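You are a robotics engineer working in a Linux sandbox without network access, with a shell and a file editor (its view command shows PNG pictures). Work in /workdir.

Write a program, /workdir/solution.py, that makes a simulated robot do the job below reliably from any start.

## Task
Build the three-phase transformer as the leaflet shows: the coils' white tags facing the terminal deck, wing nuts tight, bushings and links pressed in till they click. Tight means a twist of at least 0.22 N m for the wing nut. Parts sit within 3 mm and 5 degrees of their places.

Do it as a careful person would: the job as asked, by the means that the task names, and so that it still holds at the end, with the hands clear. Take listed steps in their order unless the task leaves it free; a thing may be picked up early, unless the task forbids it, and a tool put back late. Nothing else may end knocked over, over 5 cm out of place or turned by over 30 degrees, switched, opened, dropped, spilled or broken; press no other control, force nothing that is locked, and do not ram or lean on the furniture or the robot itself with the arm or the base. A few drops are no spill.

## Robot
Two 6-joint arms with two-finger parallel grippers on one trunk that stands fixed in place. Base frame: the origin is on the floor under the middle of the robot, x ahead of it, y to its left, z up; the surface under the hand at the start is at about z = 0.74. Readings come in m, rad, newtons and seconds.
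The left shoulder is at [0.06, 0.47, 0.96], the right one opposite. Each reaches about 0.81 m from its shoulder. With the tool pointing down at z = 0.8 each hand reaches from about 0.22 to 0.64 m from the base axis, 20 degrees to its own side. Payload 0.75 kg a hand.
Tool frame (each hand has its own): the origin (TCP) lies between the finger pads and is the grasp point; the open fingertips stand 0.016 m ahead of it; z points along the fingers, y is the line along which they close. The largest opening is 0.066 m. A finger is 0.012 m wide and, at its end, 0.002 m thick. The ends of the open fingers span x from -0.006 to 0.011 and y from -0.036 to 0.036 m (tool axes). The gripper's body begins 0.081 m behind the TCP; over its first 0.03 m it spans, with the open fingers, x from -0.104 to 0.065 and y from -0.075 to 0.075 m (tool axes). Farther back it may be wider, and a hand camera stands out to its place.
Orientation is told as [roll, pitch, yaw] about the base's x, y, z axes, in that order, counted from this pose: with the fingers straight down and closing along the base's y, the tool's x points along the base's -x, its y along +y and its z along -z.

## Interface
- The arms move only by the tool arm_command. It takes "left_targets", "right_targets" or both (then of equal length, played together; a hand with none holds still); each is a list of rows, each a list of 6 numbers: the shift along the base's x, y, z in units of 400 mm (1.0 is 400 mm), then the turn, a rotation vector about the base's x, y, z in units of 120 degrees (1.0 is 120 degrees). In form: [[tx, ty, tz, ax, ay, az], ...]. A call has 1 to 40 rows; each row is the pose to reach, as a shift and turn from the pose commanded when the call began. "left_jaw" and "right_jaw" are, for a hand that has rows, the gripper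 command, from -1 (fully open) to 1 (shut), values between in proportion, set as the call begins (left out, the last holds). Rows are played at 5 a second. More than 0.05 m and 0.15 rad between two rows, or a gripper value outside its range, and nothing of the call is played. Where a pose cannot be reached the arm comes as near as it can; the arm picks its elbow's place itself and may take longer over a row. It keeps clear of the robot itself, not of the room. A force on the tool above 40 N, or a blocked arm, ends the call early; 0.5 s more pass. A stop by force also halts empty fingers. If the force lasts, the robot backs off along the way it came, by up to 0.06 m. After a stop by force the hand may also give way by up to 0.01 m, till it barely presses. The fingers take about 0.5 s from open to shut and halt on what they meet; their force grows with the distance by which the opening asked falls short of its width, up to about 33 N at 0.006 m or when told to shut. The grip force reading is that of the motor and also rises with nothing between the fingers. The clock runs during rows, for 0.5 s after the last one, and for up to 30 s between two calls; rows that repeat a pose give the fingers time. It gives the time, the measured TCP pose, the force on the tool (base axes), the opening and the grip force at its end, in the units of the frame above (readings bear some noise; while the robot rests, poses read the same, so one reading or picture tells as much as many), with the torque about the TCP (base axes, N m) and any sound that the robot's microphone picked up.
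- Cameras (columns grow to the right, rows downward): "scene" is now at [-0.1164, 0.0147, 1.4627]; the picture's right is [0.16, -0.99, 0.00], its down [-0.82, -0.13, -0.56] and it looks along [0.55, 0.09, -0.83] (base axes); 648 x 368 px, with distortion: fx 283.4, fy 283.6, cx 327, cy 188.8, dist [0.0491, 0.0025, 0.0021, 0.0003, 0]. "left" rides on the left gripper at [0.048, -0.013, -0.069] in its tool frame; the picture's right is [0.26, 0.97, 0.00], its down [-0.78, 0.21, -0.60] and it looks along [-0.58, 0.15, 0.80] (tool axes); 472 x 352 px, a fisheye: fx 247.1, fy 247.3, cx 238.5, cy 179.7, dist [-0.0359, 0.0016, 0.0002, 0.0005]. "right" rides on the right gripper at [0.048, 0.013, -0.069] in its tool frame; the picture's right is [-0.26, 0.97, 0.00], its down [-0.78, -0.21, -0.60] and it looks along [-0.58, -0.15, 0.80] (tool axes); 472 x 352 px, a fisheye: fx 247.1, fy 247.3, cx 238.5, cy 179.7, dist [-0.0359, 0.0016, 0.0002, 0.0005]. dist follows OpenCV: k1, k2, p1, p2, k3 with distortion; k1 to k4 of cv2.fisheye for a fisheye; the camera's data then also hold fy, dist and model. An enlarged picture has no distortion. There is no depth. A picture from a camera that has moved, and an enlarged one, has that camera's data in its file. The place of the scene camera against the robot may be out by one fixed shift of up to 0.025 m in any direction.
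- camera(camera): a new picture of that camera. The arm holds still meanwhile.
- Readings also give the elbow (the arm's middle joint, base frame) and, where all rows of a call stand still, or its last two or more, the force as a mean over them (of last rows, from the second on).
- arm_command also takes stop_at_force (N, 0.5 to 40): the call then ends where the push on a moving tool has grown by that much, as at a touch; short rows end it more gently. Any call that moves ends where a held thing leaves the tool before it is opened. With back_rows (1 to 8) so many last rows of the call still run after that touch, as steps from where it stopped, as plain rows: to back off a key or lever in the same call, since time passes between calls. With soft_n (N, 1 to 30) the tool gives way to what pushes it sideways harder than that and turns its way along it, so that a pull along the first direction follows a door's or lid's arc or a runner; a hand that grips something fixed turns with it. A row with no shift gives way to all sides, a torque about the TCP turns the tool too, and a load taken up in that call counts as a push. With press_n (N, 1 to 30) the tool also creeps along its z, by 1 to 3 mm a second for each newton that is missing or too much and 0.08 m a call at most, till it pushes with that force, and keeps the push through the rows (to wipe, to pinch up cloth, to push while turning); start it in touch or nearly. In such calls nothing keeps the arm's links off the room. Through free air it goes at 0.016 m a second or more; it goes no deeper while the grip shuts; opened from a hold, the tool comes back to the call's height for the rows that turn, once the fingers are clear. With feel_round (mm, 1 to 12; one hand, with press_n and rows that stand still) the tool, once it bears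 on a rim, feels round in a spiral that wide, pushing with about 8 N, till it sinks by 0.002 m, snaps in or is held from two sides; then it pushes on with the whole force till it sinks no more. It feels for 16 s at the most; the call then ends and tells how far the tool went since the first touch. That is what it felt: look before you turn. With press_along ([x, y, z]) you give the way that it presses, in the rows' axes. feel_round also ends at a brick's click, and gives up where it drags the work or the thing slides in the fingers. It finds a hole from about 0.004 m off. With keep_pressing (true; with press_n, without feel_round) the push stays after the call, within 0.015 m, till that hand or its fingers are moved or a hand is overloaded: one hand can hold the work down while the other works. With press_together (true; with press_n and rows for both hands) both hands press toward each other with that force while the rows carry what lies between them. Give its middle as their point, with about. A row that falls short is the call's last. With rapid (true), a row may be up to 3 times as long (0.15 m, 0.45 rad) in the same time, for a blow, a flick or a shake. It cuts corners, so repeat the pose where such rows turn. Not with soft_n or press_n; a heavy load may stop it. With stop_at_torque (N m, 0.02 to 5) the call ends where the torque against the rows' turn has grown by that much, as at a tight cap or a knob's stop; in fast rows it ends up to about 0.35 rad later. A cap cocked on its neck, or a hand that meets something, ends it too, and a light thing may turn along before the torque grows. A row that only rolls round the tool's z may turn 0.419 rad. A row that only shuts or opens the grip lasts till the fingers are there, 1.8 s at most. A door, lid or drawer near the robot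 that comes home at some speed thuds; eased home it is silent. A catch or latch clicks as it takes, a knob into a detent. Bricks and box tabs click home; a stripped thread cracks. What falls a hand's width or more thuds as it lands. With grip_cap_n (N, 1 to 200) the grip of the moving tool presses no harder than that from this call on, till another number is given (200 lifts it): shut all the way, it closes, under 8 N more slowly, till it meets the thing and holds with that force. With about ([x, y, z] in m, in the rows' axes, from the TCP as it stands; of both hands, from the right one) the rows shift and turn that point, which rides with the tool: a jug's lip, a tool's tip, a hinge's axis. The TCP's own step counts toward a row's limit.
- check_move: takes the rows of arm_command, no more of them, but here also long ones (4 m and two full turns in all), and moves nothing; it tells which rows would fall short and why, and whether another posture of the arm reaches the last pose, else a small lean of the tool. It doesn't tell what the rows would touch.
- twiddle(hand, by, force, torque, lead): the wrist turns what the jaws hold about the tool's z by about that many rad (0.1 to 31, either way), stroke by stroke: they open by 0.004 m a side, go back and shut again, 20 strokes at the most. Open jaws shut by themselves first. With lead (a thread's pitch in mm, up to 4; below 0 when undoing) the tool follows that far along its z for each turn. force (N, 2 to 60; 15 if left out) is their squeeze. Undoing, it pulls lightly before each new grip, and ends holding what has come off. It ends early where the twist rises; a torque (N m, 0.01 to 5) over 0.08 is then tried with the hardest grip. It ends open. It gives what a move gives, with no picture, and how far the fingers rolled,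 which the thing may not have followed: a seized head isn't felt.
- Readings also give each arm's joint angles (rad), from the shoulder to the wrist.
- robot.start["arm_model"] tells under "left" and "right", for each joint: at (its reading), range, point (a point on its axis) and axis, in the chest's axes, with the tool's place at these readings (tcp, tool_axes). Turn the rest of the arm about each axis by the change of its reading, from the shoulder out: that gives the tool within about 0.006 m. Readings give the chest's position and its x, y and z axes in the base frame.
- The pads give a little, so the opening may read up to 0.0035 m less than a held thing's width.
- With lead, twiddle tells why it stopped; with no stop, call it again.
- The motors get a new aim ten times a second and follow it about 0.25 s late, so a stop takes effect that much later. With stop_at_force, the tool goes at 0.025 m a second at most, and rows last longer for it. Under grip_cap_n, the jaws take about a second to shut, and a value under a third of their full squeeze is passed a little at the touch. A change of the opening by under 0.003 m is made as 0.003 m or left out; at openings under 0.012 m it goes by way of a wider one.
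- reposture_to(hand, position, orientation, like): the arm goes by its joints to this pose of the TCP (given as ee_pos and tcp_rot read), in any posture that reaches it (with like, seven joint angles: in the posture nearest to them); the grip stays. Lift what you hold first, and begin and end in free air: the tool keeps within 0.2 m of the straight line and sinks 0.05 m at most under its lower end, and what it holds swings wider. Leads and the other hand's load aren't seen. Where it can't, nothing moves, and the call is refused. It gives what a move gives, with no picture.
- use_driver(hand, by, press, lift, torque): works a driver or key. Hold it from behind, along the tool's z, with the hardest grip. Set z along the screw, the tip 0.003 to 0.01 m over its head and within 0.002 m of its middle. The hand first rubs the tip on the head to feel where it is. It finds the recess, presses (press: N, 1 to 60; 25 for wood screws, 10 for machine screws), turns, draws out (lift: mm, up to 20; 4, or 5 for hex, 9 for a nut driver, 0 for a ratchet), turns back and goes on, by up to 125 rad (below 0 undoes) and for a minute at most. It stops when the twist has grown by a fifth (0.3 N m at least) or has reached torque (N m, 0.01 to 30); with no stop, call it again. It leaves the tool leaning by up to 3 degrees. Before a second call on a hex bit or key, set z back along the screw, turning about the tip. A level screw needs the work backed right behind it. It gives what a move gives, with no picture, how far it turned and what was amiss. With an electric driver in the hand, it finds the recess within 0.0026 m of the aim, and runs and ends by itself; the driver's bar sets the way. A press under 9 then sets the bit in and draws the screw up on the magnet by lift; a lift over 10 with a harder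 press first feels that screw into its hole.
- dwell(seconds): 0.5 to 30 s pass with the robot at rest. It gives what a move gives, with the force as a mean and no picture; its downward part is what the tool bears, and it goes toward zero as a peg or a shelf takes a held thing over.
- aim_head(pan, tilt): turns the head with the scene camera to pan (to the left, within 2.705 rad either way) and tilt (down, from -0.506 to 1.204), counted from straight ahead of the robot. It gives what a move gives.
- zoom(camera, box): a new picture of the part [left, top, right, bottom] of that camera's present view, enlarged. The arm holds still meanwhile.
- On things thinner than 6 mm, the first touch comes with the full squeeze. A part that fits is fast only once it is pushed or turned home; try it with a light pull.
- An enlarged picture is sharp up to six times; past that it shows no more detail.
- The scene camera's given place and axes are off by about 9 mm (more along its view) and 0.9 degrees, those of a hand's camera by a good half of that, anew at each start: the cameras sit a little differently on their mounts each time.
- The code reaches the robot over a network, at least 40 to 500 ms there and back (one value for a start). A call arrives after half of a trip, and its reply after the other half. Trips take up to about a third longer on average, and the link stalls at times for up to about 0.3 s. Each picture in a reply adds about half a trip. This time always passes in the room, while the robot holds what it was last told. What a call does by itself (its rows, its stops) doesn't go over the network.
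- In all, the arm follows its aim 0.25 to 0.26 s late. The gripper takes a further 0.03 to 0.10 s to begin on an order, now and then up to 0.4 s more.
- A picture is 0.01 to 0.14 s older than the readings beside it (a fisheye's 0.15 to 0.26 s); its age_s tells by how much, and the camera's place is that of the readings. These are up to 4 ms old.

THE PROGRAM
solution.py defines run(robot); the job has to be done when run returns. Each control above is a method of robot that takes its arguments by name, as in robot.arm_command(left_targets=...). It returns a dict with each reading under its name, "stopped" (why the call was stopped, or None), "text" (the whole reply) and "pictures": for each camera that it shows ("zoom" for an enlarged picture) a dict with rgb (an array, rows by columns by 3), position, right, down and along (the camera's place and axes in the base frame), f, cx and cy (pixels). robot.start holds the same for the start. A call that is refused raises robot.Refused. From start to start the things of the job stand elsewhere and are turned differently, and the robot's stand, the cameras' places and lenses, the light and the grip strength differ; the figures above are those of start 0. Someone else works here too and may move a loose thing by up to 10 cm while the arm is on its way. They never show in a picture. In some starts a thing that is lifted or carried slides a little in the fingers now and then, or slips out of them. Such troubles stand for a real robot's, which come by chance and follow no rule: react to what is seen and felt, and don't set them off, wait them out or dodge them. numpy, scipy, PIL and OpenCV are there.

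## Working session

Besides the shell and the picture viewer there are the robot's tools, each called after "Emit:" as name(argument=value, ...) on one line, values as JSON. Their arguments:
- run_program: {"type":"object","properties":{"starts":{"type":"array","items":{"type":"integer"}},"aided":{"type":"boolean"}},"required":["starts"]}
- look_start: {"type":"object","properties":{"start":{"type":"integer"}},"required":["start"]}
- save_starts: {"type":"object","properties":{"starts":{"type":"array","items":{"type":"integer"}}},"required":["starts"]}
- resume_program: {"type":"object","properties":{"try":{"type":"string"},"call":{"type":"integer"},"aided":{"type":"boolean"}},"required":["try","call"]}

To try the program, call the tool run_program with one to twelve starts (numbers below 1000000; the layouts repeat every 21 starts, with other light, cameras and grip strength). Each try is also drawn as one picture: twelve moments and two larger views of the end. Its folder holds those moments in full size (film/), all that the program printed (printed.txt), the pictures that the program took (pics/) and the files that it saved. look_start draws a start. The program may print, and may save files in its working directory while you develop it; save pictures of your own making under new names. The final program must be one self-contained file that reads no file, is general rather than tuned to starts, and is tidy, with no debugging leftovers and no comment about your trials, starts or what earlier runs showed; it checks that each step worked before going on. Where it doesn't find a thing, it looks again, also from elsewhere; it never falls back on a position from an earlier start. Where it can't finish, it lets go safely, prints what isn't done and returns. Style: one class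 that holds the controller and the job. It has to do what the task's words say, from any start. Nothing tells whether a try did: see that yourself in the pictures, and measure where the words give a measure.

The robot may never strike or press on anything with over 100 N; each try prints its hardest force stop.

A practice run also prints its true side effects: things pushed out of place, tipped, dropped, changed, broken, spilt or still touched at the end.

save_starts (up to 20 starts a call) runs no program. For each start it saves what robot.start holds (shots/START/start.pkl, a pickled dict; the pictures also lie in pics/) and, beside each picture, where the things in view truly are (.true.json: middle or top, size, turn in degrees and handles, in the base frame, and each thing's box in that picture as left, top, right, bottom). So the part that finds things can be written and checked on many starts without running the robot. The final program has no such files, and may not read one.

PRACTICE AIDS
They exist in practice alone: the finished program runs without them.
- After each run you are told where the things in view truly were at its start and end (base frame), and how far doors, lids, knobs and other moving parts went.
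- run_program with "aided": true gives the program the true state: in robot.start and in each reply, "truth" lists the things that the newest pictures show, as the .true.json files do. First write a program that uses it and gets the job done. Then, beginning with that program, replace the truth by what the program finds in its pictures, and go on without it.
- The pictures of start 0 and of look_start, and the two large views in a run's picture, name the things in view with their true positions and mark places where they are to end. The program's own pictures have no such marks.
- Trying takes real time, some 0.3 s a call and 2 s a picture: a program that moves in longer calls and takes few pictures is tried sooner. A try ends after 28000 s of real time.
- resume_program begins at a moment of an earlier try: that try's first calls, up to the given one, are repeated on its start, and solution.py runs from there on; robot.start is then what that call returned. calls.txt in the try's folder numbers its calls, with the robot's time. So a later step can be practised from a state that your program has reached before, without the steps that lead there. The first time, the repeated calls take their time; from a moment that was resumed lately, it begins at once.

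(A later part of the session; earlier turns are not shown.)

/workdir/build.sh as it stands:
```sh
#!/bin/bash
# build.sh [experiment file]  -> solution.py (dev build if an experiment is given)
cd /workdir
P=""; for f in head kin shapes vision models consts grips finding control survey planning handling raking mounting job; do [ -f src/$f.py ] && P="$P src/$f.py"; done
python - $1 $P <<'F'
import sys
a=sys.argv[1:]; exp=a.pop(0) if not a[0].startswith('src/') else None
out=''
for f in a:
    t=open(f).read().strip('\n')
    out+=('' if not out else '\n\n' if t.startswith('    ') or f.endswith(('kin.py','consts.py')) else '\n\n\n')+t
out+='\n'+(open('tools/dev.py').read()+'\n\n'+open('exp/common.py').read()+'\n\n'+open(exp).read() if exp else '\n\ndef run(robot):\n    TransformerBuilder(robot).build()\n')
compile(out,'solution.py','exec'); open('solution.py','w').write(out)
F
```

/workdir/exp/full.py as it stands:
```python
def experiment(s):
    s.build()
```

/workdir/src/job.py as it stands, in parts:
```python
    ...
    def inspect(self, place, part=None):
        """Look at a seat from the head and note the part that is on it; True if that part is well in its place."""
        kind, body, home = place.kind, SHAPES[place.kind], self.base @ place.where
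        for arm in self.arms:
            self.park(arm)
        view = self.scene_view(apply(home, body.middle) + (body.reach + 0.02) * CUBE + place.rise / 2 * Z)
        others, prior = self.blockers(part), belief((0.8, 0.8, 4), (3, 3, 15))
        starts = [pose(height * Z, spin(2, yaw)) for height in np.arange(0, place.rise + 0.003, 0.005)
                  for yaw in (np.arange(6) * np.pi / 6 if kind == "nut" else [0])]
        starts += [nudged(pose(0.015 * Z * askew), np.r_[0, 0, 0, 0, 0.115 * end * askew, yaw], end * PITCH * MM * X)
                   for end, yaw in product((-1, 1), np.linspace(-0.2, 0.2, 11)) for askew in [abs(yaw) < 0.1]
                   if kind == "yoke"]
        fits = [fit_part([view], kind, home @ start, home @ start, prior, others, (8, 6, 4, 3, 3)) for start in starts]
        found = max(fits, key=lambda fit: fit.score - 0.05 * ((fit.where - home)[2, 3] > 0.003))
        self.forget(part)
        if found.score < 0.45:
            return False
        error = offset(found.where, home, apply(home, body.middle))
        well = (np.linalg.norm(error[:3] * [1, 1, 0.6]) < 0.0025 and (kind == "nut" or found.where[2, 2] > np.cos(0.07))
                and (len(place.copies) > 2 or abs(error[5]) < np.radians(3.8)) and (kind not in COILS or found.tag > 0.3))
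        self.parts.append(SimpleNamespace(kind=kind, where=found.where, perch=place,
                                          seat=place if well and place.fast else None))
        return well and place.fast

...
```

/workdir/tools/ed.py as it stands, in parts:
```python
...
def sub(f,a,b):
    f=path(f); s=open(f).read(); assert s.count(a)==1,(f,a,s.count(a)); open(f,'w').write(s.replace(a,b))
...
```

```bash
cd /workdir/tools && cut -c1-210 ../runs/047_start127/say.txt | sed 's/  */ /g' | head -60
```

```text
[0 v-1 1025s] RESUMED 046_start127 508
[1 v0 1025s] INSPECT yoke False 0.76 [-8.1 -1.4 -0.5] [-0.1 -0.2 7.6] []
[1 v0 1025s] TROUBLE yoke: no part is within reach
[2 v1 1025s] INSPECT yoke False 0.76 [-8.1 -1.4 -0.5] [-0.2 -0.2 7.6] []
[10 v9 1025s] SURVEY missing []
[10 v9 1025s] TROUBLE yoke: no part is within reach
[11 v10 1025s] INSPECT yoke False 0.76 [-8.1 -1.4 -0.5] [-0.1 -0.3 7.6] []
[19 v18 1025s] SURVEY missing []
[19 v18 1025s] TROUBLE yoke: no part is within reach
[20 v19 1025s] INSPECT yoke False 0.76 [-8.1 -1.4 -0.5] [-0.2 -0.2 7.6] []
[28 v27 1025s] SURVEY missing []
[28 v27 1025s] TROUBLE yoke: no part is within reach
[29 v28 1025s] INSPECT yoke False 0.76 [-8.1 -1.4 -0.5] [-0.1 -0.3 7.6] []
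[37 v36 1025s] SURVEY missing []
[37 v36 1025s] TROUBLE yoke: no part is within reach
[38 v37 1025s] INSPECT yoke False 0.76 [-8.1 -1.4 -0.5] [-0.2 -0.2 7.6] []
[46 v45 1025s] SURVEY missing []
[46 v45 1025s] TROUBLE yoke: no part is within reach
[47 v46 1025s] INSPECT yoke False 0.76 [-8.1 -1.4 -0.5] [-0.2 -0.3 7.6] []
[55 v54 1025s] SURVEY missing []
[55 v54 1025s] MOVE yoke right rough 2.6 [ 561. -188. 862.] h42t38 h177t38 [ 340. -220. 740.] w28 a0 M11.9/12.2
[58 v55 1088s] part yoke 0.73/232 [0.1 0.5 0.8] [ 0.6 -0. 0.6]
[59 v55 1090s] glide True err [-0. -1.2 -1.1] [ 1. 3. -4.] F [-4. -2. 1.] w 38.7
[60 v56 1090s] part yoke 0.74/217 [-0.6 -0.4 -0.7] [-0.5 0.3 -0.5]
[61 v56 1092s] glide True err [-0.3 0.1 0.2] [-3. -1. -1.] F [-4. -2. 1.] w 38.7
[62 v56 1093s] shut w 28.2 g 33.2 T [-0.16 0.21 -0.11]
[63 v56 1095s] robot: arm_command ['stopped in row 7 (right hand): the force on the tool passed its limit at 40 N (the readings are from after the stop); the commanded pose is now the measured one'] stopped 
[63 v56 1095s] TROUBLE yoke: the part slipped out of the fingers
[65 v56 1099s] glide True err [-10.2 -1.5 -24.2] [-25. 57. 5.] F [ 4. 2. -2.] w 16.1
[67 v57 1104s] INSPECT yoke False 0.77 [-7.9 -0.9 0.7] [ 0.1 -0.2 6.7] []
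[75 v65 1104s] SURVEY missing []
[75 v65 1104s] CRASH ~~~^^
 File "solution.py", line 2755, in job
 go_on(s, ['yoke'])
 ~~~~~^^^^^^^^^^^^^
 File "solution.py", line 2737, in go_on
 for place in s.open_seats(kinds): s.fill(place)
 ~~~~~~^^^^^^^
 File "solution.py", line 2690, in fill
 super().fill(place)
 ~~~~~~~~~~~~^^^^^^^
 File "solution.py", line 2517, in fill
 self.recover(place)
 ~~~~~~~~~~~~^^^^^^^
 File "solution.py", line 2686, in recover
 if s.tries > 6: raise RuntimeError('dev: enough tries')
 ^^^^^^^^^^^^^^^^^^^^^^^^^^^^^^^^^^^^^^^
RuntimeError: dev: enough tries

[75 v65 1104s] real 119
```

```bash
cd /workdir && ./build.sh exp/full.py && python3 -m py_compile solution.py
```

```text
(no output)
```

Emit:
run_program(starts=[141,142,143,144,145,146,151,153,158,166,172,179], aided=false)

```text
start 141: the program ran to its end; ended at 2512 s after 1458 calls; force stops 0; side effects: none; picture: runs/048_start141/film.png
truly, at the start (base frame, m): end ring middle [0.395, -0.02, 0.745], turned -108.0 degrees; inner coil middle [0.541, 0.203, 0.772], turned 144.0 degrees; yellow outer coil middle [0.693, 0.208, 0.768], turned -28.0 degrees; end ring middle [0.457, 0.373, 0.745], turned -20.0 degrees; inner coil middle [0.279, 0.205, 0.772], turned -151.0 degrees; green outer coil middle [0.302, 0.059, 0.768], turned -133.0 degrees; end ring middle [0.699, 0.351, 0.745], turned 162.0 degrees; inner coil middle [0.646, 0.025, 0.772], turned 60.0 degrees; red outer coil middle [0.6, 0.121, 0.768], turned -111.0 degrees; top yoke middle [0.645, -0.425, 0.75], turned -81.0 degrees; plug-in bushing middle [0.415, -0.265, 0.753], turned -165.0 degrees; plug-in bushing middle [0.558, -0.462, 0.753], turned -178.0 degrees; plug-in bushing middle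 [0.331, -0.161, 0.753], turned 103.0 degrees; wing nut middle [0.648, -0.116, 0.748], turned 113.0 degrees; star link middle [0.394, -0.124, 0.747], turned 123.0 degrees; wing nut middle [0.572, -0.264, 0.748], turned -64.0 degrees
truly, at the end (base frame, m): end ring middle [0.57, -0.08, 0.779], turned -137.0 degrees; inner coil middle [0.57, -0.079, 0.817], turned -58.0 degrees; yellow outer coil middle [0.57, -0.011, 0.813], turned -89.0 degrees; end ring middle [0.57, -0.012, 0.779], turned 41.0 degrees; inner coil middle [0.57, -0.011, 0.817], turned 13.0 degrees; green outer coil middle [0.569, -0.079, 0.813], turned -90.0 degrees; end ring middle [0.57, -0.148, 0.779], turned -16.0 degrees; inner coil middle [0.569, -0.148, 0.817], turned -76.0 degrees; red outer coil middle [0.569, -0.147, 0.813], turned -89.0 degrees; top yoke middle [0.569, -0.08, 0.862], turned -90.0 degrees; plug-in bushing middle [0.506, -0.08, 0.789], turned 147.0 degrees; plug-in bushing middle [0.506, -0.148, 0.789], turned 171.0 degrees; plug-in bushing middle [0.506, -0.012, 0.789], turned -166.0 degrees; wing nut middle [0.57, -0.148, 0.884], turned 68.0 degrees; star link middle [0.472, -0.046, 0.78], turned 90.0 degrees; wing nut middle [0.57, -0.012, 0.884], turned 100.0 degrees
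green: the part does not sit right
nut: the grip is not sound
nut: the grip is not sound
nut: the part slipped out of the fingers
The transformer is built.

start 142: the program ran to its end; ended at 896 s after 479 calls; force stops 0; side effects: none; picture: runs/048_start142/film.png
truly, at the start (base frame, m): end ring middle [0.271, 0.099, 0.745], turned 118.0 degrees; inner coil middle [0.389, 0.094, 0.772], turned -102.0 degrees; yellow outer coil middle [0.476, 0.207, 0.768], turned -154.0 degrees; end ring middle [0.366, 0.414, 0.745], turned 119.0 degrees; inner coil middle [0.468, 0.301, 0.772], turned 123.0 degrees; green outer coil middle [0.621, 0.219, 0.768], turned -111.0 degrees; end ring middle [0.586, 0.405, 0.745], turned 85.0 degrees; inner coil middle [0.701, 0.421, 0.772], turned 114.0 degrees; red outer coil middle [0.335, -0.076, 0.768], turned 45.0 degrees; top yoke middle [0.625, -0.373, 0.75], turned -99.0 degrees; plug-in bushing middle [0.487, -0.221, 0.753], turned -80.0 degrees; plug-in bushing middle [0.563, -0.211, 0.753], turned 18.0 degrees; plug-in bushing middle [0.524, -0.306, 0.753], turned 148.0 degrees; wing nut middle [0.366, -0.272, 0.748], turned 95.0 degrees; star link middle [0.415, -0.019, 0.747], turned -166.0 degrees; wing nut middle [0.443, -0.485, 0.748], turned -41.0 degrees
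truly, at the end (base frame, m): end ring middle [0.571, -0.031, 0.779], turned 12.0 degrees; inner coil middle [0.57, -0.03, 0.817], turned -117.0 degrees; yellow outer coil middle [0.57, 0.037, 0.813], turned -89.0 degrees; end ring middle [0.57, -0.098, 0.779], turned 60.0 degrees; inner coil middle [0.57, 0.038, 0.817], turned -101.0 degrees; green outer coil middle [0.57, -0.031, 0.813], turned -89.0 degrees; end ring middle [0.57, 0.038, 0.779], turned 98.0 degrees; inner coil middle [0.57, -0.099, 0.817], turned -110.0 degrees; red outer coil middle [0.57, -0.099, 0.813], turned -89.0 degrees; top yoke middle [0.571, -0.03, 0.862], turned -90.0 degrees; plug-in bushing middle [0.487, -0.221, 0.753], turned -80.0 degrees; plug-in bushing middle [0.563, -0.211, 0.753], turned 18.0 degrees; plug-in bushing middle [0.524, -0.306, 0.753], turned 148.0 degrees; wing nut middle [0.366, -0.272, 0.748], turned 95.0 degrees; star link middle [0.415, -0.019, 0.747], turned -166.0 degrees; wing nut middle [0.443, -0.485, 0.748], turned -41.0 degrees
green: the seat is out of reach
yellow: the part slipped out of the fingers
yoke: the part does not sit right
yoke: no part is within reach
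yoke: no part is within reach
yoke: no part is within reach
yoke: no part is within reach
yoke: no part is within reach
yoke: no part is within reach
Stopped: dev: enough tries
Not done: yoke, nut, nut, bushing, bushing, bushing, link, link

start 143: the program ran to its end; ended at 2032 s after 1235 calls; force stops 1, the hardest at 40 N; side effects: none; picture: runs/048_start143/film.png
truly, at the start (base frame, m): end ring middle [0.354, 0.008, 0.745], turned 44.0 degrees; inner coil middle [0.407, -0.077, 0.772], turned -155.0 degrees; yellow outer coil middle [0.648, 0.37, 0.768], turned 142.0 degrees; end ring middle [0.316, 0.141, 0.745], turned -1.0 degrees; inner coil middle [0.692, 0.184, 0.772], turned -148.0 degrees; green outer coil middle [0.631, 0.056, 0.768], turned -33.0 degrees; end ring middle [0.395, 0.126, 0.745], turned 176.0 degrees; inner coil middle [0.478, 0.106, 0.772], turned -108.0 degrees; red outer coil middle [0.537, 0.389, 0.768], turned -170.0 degrees; top yoke middle [0.452, -0.234, 0.75], turned 111.0 degrees; plug-in bushing middle [0.653, -0.207, 0.753], turned 177.0 degrees; plug-in bushing middle [0.621, -0.286, 0.753], turned -160.0 degrees; plug-in bushing middle [0.618, -0.426, 0.753], turned -37.0 degrees; wing nut middle [0.529, -0.3, 0.748], turned -54.0 degrees; star link middle [0.53, -0.543, 0.747], turned -108.0 degrees; wing nut middle [0.514, -0.41, 0.748], turned 165.0 degrees
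truly, at the end (base frame, m): end ring middle [0.57, -0.08, 0.779], turned 13.0 degrees; inner coil middle [0.57, -0.08, 0.817], turned -96.0 degrees; yellow outer coil middle [0.571, -0.013, 0.813], turned -90.0 degrees; end ring middle [0.57, -0.011, 0.779], turned -136.0 degrees; inner coil middle [0.569, -0.148, 0.817], turned 144.0 degrees; green outer coil middle [0.57, -0.079, 0.813], turned -91.0 degrees; end ring middle [0.57, -0.148, 0.779], turned -153.0 degrees; inner coil middle [0.57, -0.013, 0.817], turned -34.0 degrees; red outer coil middle [0.568, -0.149, 0.813], turned -90.0 degrees; top yoke middle [0.57, -0.08, 0.862], turned 89.0 degrees; plug-in bushing middle [0.506, -0.148, 0.789], turned 163.0 degrees; plug-in bushing middle [0.506, -0.012, 0.789], turned -165.0 degrees; plug-in bushing middle [0.506, -0.08, 0.789], turned 134.0 degrees; wing nut middle [0.57, -0.148, 0.884], turned -47.0 degrees; star link middle [0.472, -0.114, 0.78], turned 91.0 degrees; wing nut middle [0.57, -0.012, 0.884], turned 112.0 degrees
red: the part slipped out of the fingers
yoke: the part does not sit right
yoke: no part is within reach
yoke: no part is within reach
yoke: no part is within reach
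nut: the part slipped out of the fingers
The transformer is built.

start 144: the program ran to its end; ended at 2952 s after 1419 calls; force stops 0; side effects: none; picture: runs/048_start144/film.png
truly, at the start (base frame, m): end ring middle [0.39, 0.021, 0.745], turned 91.0 degrees; inner coil middle [0.467, 0.403, 0.772], turned 60.0 degrees; yellow outer coil middle [0.586, 0.195, 0.768], turned 115.0 degrees; end ring middle [0.3, 0.276, 0.745], turned -79.0 degrees; inner coil middle [0.695, 0.272, 0.772], turned 71.0 degrees; green outer coil middle [0.778, 0.357, 0.768], turned 44.0 degrees; end ring middle [0.553, 0.389, 0.745], turned -66.0 degrees; inner coil middle [0.368, 0.13, 0.772], turned 121.0 degrees; red outer coil middle [0.641, -0.02, 0.768], turned 88.0 degrees; top yoke middle [0.532, -0.325, 0.75], turned 92.0 degrees; plug-in bushing middle [0.6, -0.322, 0.753], turned 69.0 degrees; plug-in bushing middle [0.368, -0.089, 0.753], turned -4.0 degrees; plug-in bushing middle [0.587, -0.469, 0.753], turned -11.0 degrees; wing nut middle [0.295, -0.211, 0.748], turned 98.0 degrees; star link middle [0.426, -0.24, 0.747], turned -47.0 degrees; wing nut middle [0.666, -0.381, 0.748], turned 3.0 degrees
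truly, at the end (base frame, m): end ring middle [0.57, -0.08, 0.779], turned 91.0 degrees; inner coil middle [0.57, -0.012, 0.817], turned -117.0 degrees; yellow outer coil middle [0.569, -0.011, 0.813], turned -90.0 degrees; end ring middle [0.57, -0.148, 0.779], turned -108.0 degrees; inner coil middle [0.57, -0.149, 0.817], turned -34.0 degrees; green outer coil middle [0.57, -0.081, 0.813], turned -91.0 degrees; end ring middle [0.57, -0.012, 0.779], turned 143.0 degrees; inner coil middle [0.569, -0.081, 0.817], turned 34.0 degrees; red outer coil middle [0.57, -0.149, 0.813], turned -91.0 degrees; top yoke middle [0.57, -0.08, 0.862], turned 89.0 degrees; plug-in bushing middle [0.506, -0.08, 0.789], turned 166.0 degrees; plug-in bushing middle [0.506, -0.012, 0.789], turned 165.0 degrees; plug-in bushing middle [0.506, -0.148, 0.789], turned 159.0 degrees; wing nut middle [0.57, -0.012, 0.884], turned 108.0 degrees; star link middle [0.472, -0.114, 0.78], turned 91.0 degrees; wing nut middle [0.57, -0.148, 0.884], turned 168.0 degrees
green: the part is not where it was thought to be
The transformer is built.

start 145: the program ran to its end; ended at 3340 s after 1488 calls; force stops 0; side effects: none; picture: runs/048_start145/film.png
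truly, at the start (base frame, m): end ring middle [0.517, 0.188, 0.745], turned 161.0 degrees; inner coil middle [0.642, 0.024, 0.772], turned 161.0 degrees; yellow outer coil middle [0.588, 0.433, 0.768], turned -39.0 degrees; end ring middle [0.357, 0.453, 0.745], turned 38.0 degrees; inner coil middle [0.421, 0.008, 0.772], turned -33.0 degrees; green outer coil middle [0.644, 0.301, 0.768], turned -102.0 degrees; end ring middle [0.348, 0.143, 0.745], turned -41.0 degrees; inner coil middle [0.49, 0.289, 0.772], turned 110.0 degrees; red outer coil middle [0.623, 0.144, 0.768], turned -88.0 degrees; top yoke middle [0.754, -0.327, 0.75], turned 164.0 degrees; plug-in bushing middle [0.366, -0.084, 0.753], turned 163.0 degrees; plug-in bushing middle [0.32, -0.182, 0.753], turned -116.0 degrees; plug-in bushing middle [0.412, -0.503, 0.753], turned -178.0 degrees; wing nut middle [0.557, -0.258, 0.748], turned -19.0 degrees; star link middle [0.639, -0.324, 0.747], turned 88.0 degrees; wing nut middle [0.586, -0.193, 0.748], turned 104.0 degrees
truly, at the end (base frame, m): end ring middle [0.569, -0.098, 0.779], turned 161.0 degrees; inner coil middle [0.571, -0.098, 0.817], turned -144.0 degrees; yellow outer coil middle [0.571, 0.037, 0.813], turned -90.0 degrees; end ring middle [0.57, 0.038, 0.779], turned 68.0 degrees; inner coil middle [0.57, -0.03, 0.817], turned -122.0 degrees; green outer coil middle [0.57, -0.03, 0.813], turned -89.0 degrees; end ring middle [0.57, -0.03, 0.779], turned -72.0 degrees; inner coil middle [0.57, 0.038, 0.817], turned 5.0 degrees; red outer coil middle [0.57, -0.098, 0.813], turned -86.0 degrees; top yoke middle [0.569, -0.03, 0.862], turned -90.0 degrees; plug-in bushing middle [0.506, -0.098, 0.789], turned -173.0 degrees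; plug-in bushing middle [0.506, -0.03, 0.789], turned -179.0 degrees; plug-in bushing middle [0.506, 0.038, 0.789], turned -167.0 degrees; wing nut middle [0.57, 0.038, 0.884], turned 116.0 degrees; star link middle [0.472, -0.064, 0.78], turned 91.0 degrees; wing nut middle [0.57, -0.098, 0.884], turned 159.0 degrees
nut: the part slipped out of the fingers
The transformer is built.

start 146: the program ran to its end; ended at 982 s after 500 calls; force stops 0; side effects: none; picture: runs/048_start146/film.png
truly, at the start (base frame, m): end ring middle [0.563, 0.387, 0.745], turned 21.0 degrees; inner coil middle [0.405, -0.016, 0.772], turned 129.0 degrees; yellow outer coil middle [0.751, 0.196, 0.768], turned -108.0 degrees; end ring middle [0.34, 0.082, 0.745], turned 179.0 degrees; inner coil middle [0.658, 0.239, 0.772], turned 91.0 degrees; green outer coil middle [0.554, 0.239, 0.768], turned -9.0 degrees; end ring middle [0.378, 0.231, 0.745], turned 2.0 degrees; inner coil middle [0.243, 0.209, 0.772], turned 134.0 degrees; red outer coil middle [0.625, 0.122, 0.768], turned -120.0 degrees; top yoke middle [0.648, -0.376, 0.75], turned -28.0 degrees; plug-in bushing middle [0.328, -0.504, 0.753], turned -101.0 degrees; plug-in bushing middle [0.465, -0.287, 0.753], turned 46.0 degrees; plug-in bushing middle [0.645, -0.277, 0.753], turned -161.0 degrees; wing nut middle [0.577, -0.252, 0.748], turned -111.0 degrees; star link middle [0.525, -0.464, 0.747], turned 158.0 degrees; wing nut middle [0.382, -0.314, 0.748], turned 168.0 degrees
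truly, at the end (base frame, m): end ring middle [0.57, -0.149, 0.779], turned -8.0 degrees; inner coil middle [0.57, -0.081, 0.817], turned 161.0 degrees; yellow outer coil middle [0.571, -0.013, 0.813], turned -89.0 degrees; end ring middle [0.569, -0.08, 0.779], turned 165.0 degrees; inner coil middle [0.57, -0.149, 0.817], turned 3.0 degrees; green outer coil middle [0.569, -0.081, 0.813], turned -90.0 degrees; end ring middle [0.57, -0.012, 0.779], turned 95.0 degrees; inner coil middle [0.571, -0.013, 0.817], turned -47.0 degrees; red outer coil middle [0.57, -0.148, 0.813], turned -92.0 degrees; top yoke middle [0.57, -0.081, 0.862], turned 90.0 degrees; plug-in bushing middle [0.328, -0.504, 0.753], turned -101.0 degrees; plug-in bushing middle [0.465, -0.287, 0.753], turned 46.0 degrees; plug-in bushing middle [0.645, -0.277, 0.753], turned -161.0 degrees; wing nut middle [0.577, -0.252, 0.748], turned -111.0 degrees; star link middle [0.525, -0.464, 0.747], turned 158.0 degrees; wing nut middle [0.382, -0.314, 0.748], turned 168.0 degrees
yoke: the part does not sit right
yoke: no part is within reach
yoke: no part is within reach
yoke: no part is within reach
yoke: no part is within reach
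yoke: no part is within reach
yoke: no part is within reach
Stopped: dev: enough tries
Not done: yoke, nut, nut, bushing, bushing, bushing, link, link

start 151: the program ran to its end; ended at 2513 s after 1421 calls; force stops 1, the hardest at 40 N; side effects: none; picture: runs/048_start151/film.png
truly, at the start (base frame, m): end ring middle [0.44, 0.093, 0.745], turned -150.0 degrees; inner coil middle [0.453, -0.081, 0.772], turned 79.0 degrees; yellow outer coil middle [0.674, 0.218, 0.768], turned -146.0 degrees; end ring middle [0.315, 0.119, 0.745], turned 127.0 degrees; inner coil middle [0.452, 0.333, 0.772], turned -89.0 degrees; green outer coil middle [0.588, 0.452, 0.768], turned -163.0 degrees; end ring middle [0.571, 0.242, 0.745], turned -138.0 degrees; inner coil middle [0.528, 0.146, 0.772], turned -151.0 degrees; red outer coil middle [0.447, -0.003, 0.768], turned 102.0 degrees; top yoke middle [0.694, -0.216, 0.75], turned 100.0 degrees; plug-in bushing middle [0.527, -0.257, 0.753], turned 136.0 degrees; plug-in bushing middle [0.546, -0.5, 0.753], turned 86.0 degrees; plug-in bushing middle [0.475, -0.182, 0.753], turned -65.0 degrees; wing nut middle [0.614, -0.324, 0.748], turned -141.0 degrees; star link middle [0.458, -0.439, 0.747], turned 19.0 degrees; wing nut middle [0.403, -0.307, 0.748], turned 117.0 degrees
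truly, at the end (base frame, m): end ring middle [0.62, -0.098, 0.779], turned -91.0 degrees; inner coil middle [0.62, -0.03, 0.817], turned -18.0 degrees; yellow outer coil middle [0.619, 0.038, 0.813], turned -90.0 degrees; end ring middle [0.62, -0.031, 0.779], turned 34.0 degrees; inner coil middle [0.619, 0.038, 0.817], turned 11.0 degrees; green outer coil middle [0.62, -0.03, 0.813], turned -93.0 degrees; end ring middle [0.62, 0.038, 0.779], turned -78.0 degrees; inner coil middle [0.619, -0.099, 0.817], turned -134.0 degrees; red outer coil middle [0.619, -0.099, 0.813], turned -90.0 degrees; top yoke middle [0.62, -0.03, 0.862], turned 90.0 degrees; plug-in bushing middle [0.556, -0.098, 0.789], turned 73.0 degrees; plug-in bushing middle [0.556, -0.03, 0.789], turned -180.0 degrees; plug-in bushing middle [0.556, 0.038, 0.789], turned 94.0 degrees; wing nut middle [0.62, -0.098, 0.884], turned -94.0 degrees; star link middle [0.522, 0.004, 0.78], turned 90.0 degrees; wing nut middle [0.62, 0.038, 0.884], turned 142.0 degrees
inner: the part slipped out of the fingers
yoke: the part slipped out of the fingers
nut: the grip is not sound
nut: the part slipped out of the fingers
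bushing: the part does not sit right
The transformer is built.

start 153: the program ran to its end; ended at 2339 s after 1330 calls; force stops 0; side effects: none; picture: runs/048_start153/film.png
truly, at the start (base frame, m): end ring middle [0.486, 0.285, 0.745], turned -78.0 degrees; inner coil middle [0.446, 0.203, 0.772], turned -80.0 degrees; yellow outer coil middle [0.58, 0.331, 0.768], turned 9.0 degrees; end ring middle [0.351, 0.214, 0.745], turned -120.0 degrees; inner coil middle [0.686, 0.483, 0.772], turned -142.0 degrees; green outer coil middle [0.769, 0.315, 0.768], turned -158.0 degrees; end ring middle [0.223, 0.289, 0.745], turned -96.0 degrees; inner coil middle [0.473, 0.432, 0.772], turned 119.0 degrees; red outer coil middle [0.368, -0.024, 0.768], turned 92.0 degrees; top yoke middle [0.644, -0.144, 0.75], turned 95.0 degrees; plug-in bushing middle [0.615, 0.179, 0.753], turned 176.0 degrees; plug-in bushing middle [0.511, -0.241, 0.753], turned -117.0 degrees; plug-in bushing middle [0.501, -0.156, 0.753], turned 104.0 degrees; wing nut middle [0.369, 0.056, 0.748], turned 142.0 degrees; star link middle [0.364, -0.237, 0.747], turned -14.0 degrees; wing nut middle [0.669, -0.27, 0.748], turned -26.0 degrees
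truly, at the end (base frame, m): end ring middle [0.57, 0.088, 0.779], turned -78.0 degrees; inner coil middle [0.57, 0.088, 0.817], turned 39.0 degrees; yellow outer coil middle [0.57, 0.088, 0.813], turned -89.0 degrees; end ring middle [0.57, 0.02, 0.779], turned 165.0 degrees; inner coil middle [0.571, -0.047, 0.817], turned -169.0 degrees; green outer coil middle [0.57, 0.02, 0.813], turned -90.0 degrees; end ring middle [0.571, -0.048, 0.779], turned -66.0 degrees; inner coil middle [0.57, 0.02, 0.817], turned -107.0 degrees; red outer coil middle [0.571, -0.047, 0.813], turned -90.0 degrees; top yoke middle [0.569, 0.02, 0.862], turned 90.0 degrees; plug-in bushing middle [0.506, -0.048, 0.789], turned 168.0 degrees; plug-in bushing middle [0.506, 0.02, 0.789], turned -151.0 degrees; plug-in bushing middle [0.506, 0.088, 0.789], turned -139.0 degrees; wing nut middle [0.57, 0.088, 0.884], turned 32.0 degrees; star link middle [0.472, 0.054, 0.78], turned 90.0 degrees; wing nut middle [0.57, -0.048, 0.884], turned 92.0 degrees
The transformer is built.

start 158: the program ran to its end; ended at 2339 s after 1039 calls; force stops 0; side effects: none; picture: runs/048_start158/film.png
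truly, at the start (base frame, m): end ring middle [0.54, 0.207, 0.745], turned -93.0 degrees; inner coil middle [0.351, 0.1, 0.772], turned 173.0 degrees; yellow outer coil middle [0.632, 0.21, 0.768], turned -176.0 degrees; end ring middle [0.701, 0.351, 0.745], turned -131.0 degrees; inner coil middle [0.341, -0.014, 0.772], turned -80.0 degrees; green outer coil middle [0.588, 0.409, 0.768], turned 89.0 degrees; end ring middle [0.273, 0.185, 0.745], turned -171.0 degrees; inner coil middle [0.418, 0.49, 0.772], turned 98.0 degrees; red outer coil middle [0.465, 0.336, 0.768], turned -51.0 degrees; top yoke middle [0.314, -0.293, 0.75], turned -97.0 degrees; plug-in bushing middle [0.55, -0.239, 0.753], turned 126.0 degrees; plug-in bushing middle [0.48, -0.177, 0.753], turned 80.0 degrees; plug-in bushing middle [0.491, -0.436, 0.753], turned 176.0 degrees; wing nut middle [0.621, 0.037, 0.748], turned 56.0 degrees; star link middle [0.419, 0.049, 0.747], turned 114.0 degrees; wing nut middle [0.389, -0.262, 0.748], turned -93.0 degrees
truly, at the end (base frame, m): end ring middle [0.57, -0.048, 0.779], turned 148.0 degrees; inner coil middle [0.57, 0.089, 0.817], turned -57.0 degrees; yellow outer coil middle [0.57, 0.09, 0.813], turned -90.0 degrees; end ring middle [0.57, 0.089, 0.779], turned 169.0 degrees; inner coil middle [0.569, -0.048, 0.817], turned 144.0 degrees; green outer coil middle [0.571, 0.019, 0.813], turned -89.0 degrees; end ring middle [0.57, 0.02, 0.779], turned -6.0 degrees; inner coil middle [0.57, 0.019, 0.817], turned -100.0 degrees; red outer coil middle [0.569, -0.048, 0.813], turned -90.0 degrees; top yoke middle [0.57, 0.02, 0.862], turned 90.0 degrees; plug-in bushing middle [0.547, -0.239, 0.753], turned -144.0 degrees; plug-in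 bushing middle [0.48, -0.177, 0.753], turned 80.0 degrees; plug-in bushing middle [0.3, 0.496, 0.753], turned -2.0 degrees; wing nut middle [0.619, 0.043, 0.748], turned 106.0 degrees; star link middle [0.419, 0.049, 0.747], turned 114.0 degrees; wing nut middle [0.57, 0.088, 0.884], turned 111.0 degrees
yellow: the part slipped out of the fingers
yoke: the part does not sit right
yoke: no part is within reach
yoke: no part is within reach
yoke: no part is within reach
yoke: no part is within reach
yoke: no part is within reach
nut: no part is within reach
nut: no part is within reach
nut: no part is within reach
nut: no part is within reach
nut: no part is within reach
nut: no part is within reach
nut: the part is not where it was thought to be
Stopped: dev: enough tries
Not done: nut, bushing, bushing, bushing, link, link

start 166: the program ran to its end; ended at 2448 s after 1042 calls; force stops 0; side effects: none; picture: runs/048_start166/film.png
truly, at the start (base frame, m): end ring middle [0.517, 0.189, 0.745], turned 161.0 degrees; inner coil middle [0.642, 0.024, 0.772], turned 161.0 degrees; yellow outer coil middle [0.588, 0.433, 0.768], turned -39.0 degrees; end ring middle [0.357, 0.453, 0.745], turned 38.0 degrees; inner coil middle [0.421, 0.008, 0.772], turned -33.0 degrees; green outer coil middle [0.644, 0.301, 0.768], turned -102.0 degrees; end ring middle [0.348, 0.143, 0.745], turned -41.0 degrees; inner coil middle [0.49, 0.289, 0.772], turned 110.0 degrees; red outer coil middle [0.623, 0.144, 0.768], turned -88.0 degrees; top yoke middle [0.754, -0.326, 0.75], turned 164.0 degrees; plug-in bushing middle [0.366, -0.084, 0.753], turned 163.0 degrees; plug-in bushing middle [0.32, -0.182, 0.753], turned -116.0 degrees; plug-in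 bushing middle [0.412, -0.503, 0.753], turned -177.0 degrees; wing nut middle [0.557, -0.258, 0.748], turned -19.0 degrees; star link middle [0.639, -0.324, 0.747], turned 88.0 degrees; wing nut middle [0.586, -0.193, 0.748], turned 104.0 degrees
truly, at the end (base frame, m): end ring middle [0.57, -0.098, 0.779], turned -94.0 degrees; inner coil middle [0.713, 0.123, 0.759], turned -175.0 degrees; yellow outer coil middle [0.588, 0.433, 0.768], turned -39.0 degrees; end ring middle [0.57, 0.038, 0.779], turned 68.0 degrees; inner coil middle [0.57, -0.03, 0.817], turned -126.0 degrees; green outer coil middle [0.644, 0.301, 0.768], turned -102.0 degrees; end ring middle [0.57, -0.031, 0.779], turned -129.0 degrees; inner coil middle [0.569, 0.038, 0.817], turned 4.0 degrees; red outer coil middle [0.318, 0.063, 0.768], turned -36.0 degrees; top yoke middle [0.754, -0.326, 0.75], turned 164.0 degrees; plug-in bushing middle [0.32, 0.246, 0.753], turned 59.0 degrees; plug-in bushing middle [0.32, -0.182, 0.753], turned -116.0 degrees; plug-in bushing middle [0.412, -0.503, 0.753], turned -177.0 degrees; wing nut middle [0.557, -0.258, 0.748], turned -19.0 degrees; star link middle [0.639, -0.324, 0.747], turned 88.0 degrees; wing nut middle [0.586, -0.193, 0.748], turned 104.0 degrees
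inner: the part is not where it was thought to be
inner: no part is within reach
inner: no part is within reach
inner: no part is within reach
inner: no part is within reach
inner: no part is within reach
inner: no part is within reach
Stopped: dev: enough tries
Not done: inner, green, yellow, red, yoke, nut, nut, bushing, bushing, bushing, link, link

start 172: the program ran to its end; ended at 2598 s after 1352 calls; force stops 0; side effects: none; picture: runs/048_start172/film.png
truly, at the start (base frame, m): end ring middle [0.44, 0.093, 0.745], turned -150.0 degrees; inner coil middle [0.453, -0.081, 0.772], turned 79.0 degrees; yellow outer coil middle [0.674, 0.218, 0.768], turned -146.0 degrees; end ring middle [0.315, 0.119, 0.745], turned 127.0 degrees; inner coil middle [0.452, 0.333, 0.772], turned -89.0 degrees; green outer coil middle [0.588, 0.452, 0.768], turned -163.0 degrees; end ring middle [0.571, 0.242, 0.745], turned -138.0 degrees; inner coil middle [0.528, 0.146, 0.772], turned -151.0 degrees; red outer coil middle [0.447, -0.003, 0.768], turned 102.0 degrees; top yoke middle [0.694, -0.216, 0.75], turned 100.0 degrees; plug-in bushing middle [0.527, -0.257, 0.753], turned 136.0 degrees; plug-in bushing middle [0.546, -0.5, 0.753], turned 86.0 degrees; plug-in bushing middle [0.475, -0.182, 0.753], turned -65.0 degrees; wing nut middle [0.614, -0.324, 0.748], turned -141.0 degrees; star link middle [0.458, -0.439, 0.747], turned 19.0 degrees; wing nut middle [0.403, -0.307, 0.748], turned 117.0 degrees
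truly, at the end (base frame, m): end ring middle [0.621, -0.098, 0.779], turned -91.0 degrees; inner coil middle [0.62, -0.03, 0.817], turned -27.0 degrees; yellow outer coil middle [0.619, 0.038, 0.813], turned -89.0 degrees; end ring middle [0.62, -0.031, 0.779], turned 35.0 degrees; inner coil middle [0.619, 0.038, 0.817], turned 12.0 degrees; green outer coil middle [0.619, -0.03, 0.813], turned -90.0 degrees; end ring middle [0.62, 0.038, 0.779], turned -62.0 degrees; inner coil middle [0.619, -0.098, 0.817], turned -135.0 degrees; red outer coil middle [0.619, -0.098, 0.813], turned -91.0 degrees; top yoke middle [0.62, -0.03, 0.862], turned -90.0 degrees; plug-in bushing middle [0.556, 0.038, 0.789], turned -177.0 degrees; plug-in bushing middle [0.556, -0.03, 0.789], turned -179.0 degrees; plug-in bushing middle [0.556, -0.098, 0.789], turned 165.0 degrees; wing nut middle [0.62, 0.038, 0.884], turned 14.0 degrees; star link middle [0.522, 0.004, 0.78], turned 91.0 degrees; wing nut middle [0.62, -0.098, 0.884], turned 96.0 degrees
The transformer is built.

start 179: the program ran to its end; ended at 2191 s after 1264 calls; force stops 1, the hardest at 40 N; side effects: none; picture: runs/048_start179/film.png
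truly, at the start (base frame, m): end ring middle [0.54, 0.207, 0.745], turned -93.0 degrees; inner coil middle [0.351, 0.1, 0.772], turned 173.0 degrees; yellow outer coil middle [0.632, 0.209, 0.768], turned -176.0 degrees; end ring middle [0.702, 0.351, 0.745], turned -131.0 degrees; inner coil middle [0.341, -0.014, 0.772], turned -80.0 degrees; green outer coil middle [0.589, 0.409, 0.768], turned 89.0 degrees; end ring middle [0.273, 0.185, 0.745], turned -171.0 degrees; inner coil middle [0.418, 0.49, 0.772], turned 98.0 degrees; red outer coil middle [0.465, 0.336, 0.768], turned -51.0 degrees; top yoke middle [0.314, -0.293, 0.75], turned -97.0 degrees; plug-in bushing middle [0.55, -0.239, 0.753], turned 126.0 degrees; plug-in bushing middle [0.48, -0.177, 0.753], turned 80.0 degrees; plug-in bushing middle [0.49, -0.436, 0.753], turned 176.0 degrees; wing nut middle [0.621, 0.037, 0.748], turned 56.0 degrees; star link middle [0.419, 0.049, 0.747], turned 114.0 degrees; wing nut middle [0.388, -0.262, 0.748], turned -93.0 degrees
truly, at the end (base frame, m): end ring middle [0.57, -0.048, 0.779], turned 147.0 degrees; inner coil middle [0.569, 0.088, 0.817], turned 34.0 degrees; yellow outer coil middle [0.57, 0.089, 0.813], turned -90.0 degrees; end ring middle [0.57, 0.089, 0.779], turned 122.0 degrees; inner coil middle [0.57, -0.049, 0.817], turned 73.0 degrees; green outer coil middle [0.57, 0.02, 0.813], turned -90.0 degrees; end ring middle [0.57, 0.02, 0.779], turned -5.0 degrees; inner coil middle [0.569, 0.02, 0.817], turned -101.0 degrees; red outer coil middle [0.569, -0.049, 0.813], turned -90.0 degrees; top yoke middle [0.57, 0.02, 0.862], turned 90.0 degrees; plug-in bushing middle [0.506, 0.02, 0.789], turned 165.0 degrees; plug-in bushing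 middle [0.506, -0.048, 0.789], turned 160.0 degrees; plug-in bushing middle [0.506, 0.088, 0.789], turned -178.0 degrees; wing nut middle [0.57, -0.048, 0.884], turned 174.0 degrees; star link middle [0.472, -0.014, 0.78], turned 89.0 degrees; wing nut middle [0.57, 0.088, 0.884], turned 111.0 degrees
green: the seat is out of reach
yoke: the part does not sit right
nut: the part slipped out of the fingers
The transformer is built.
```

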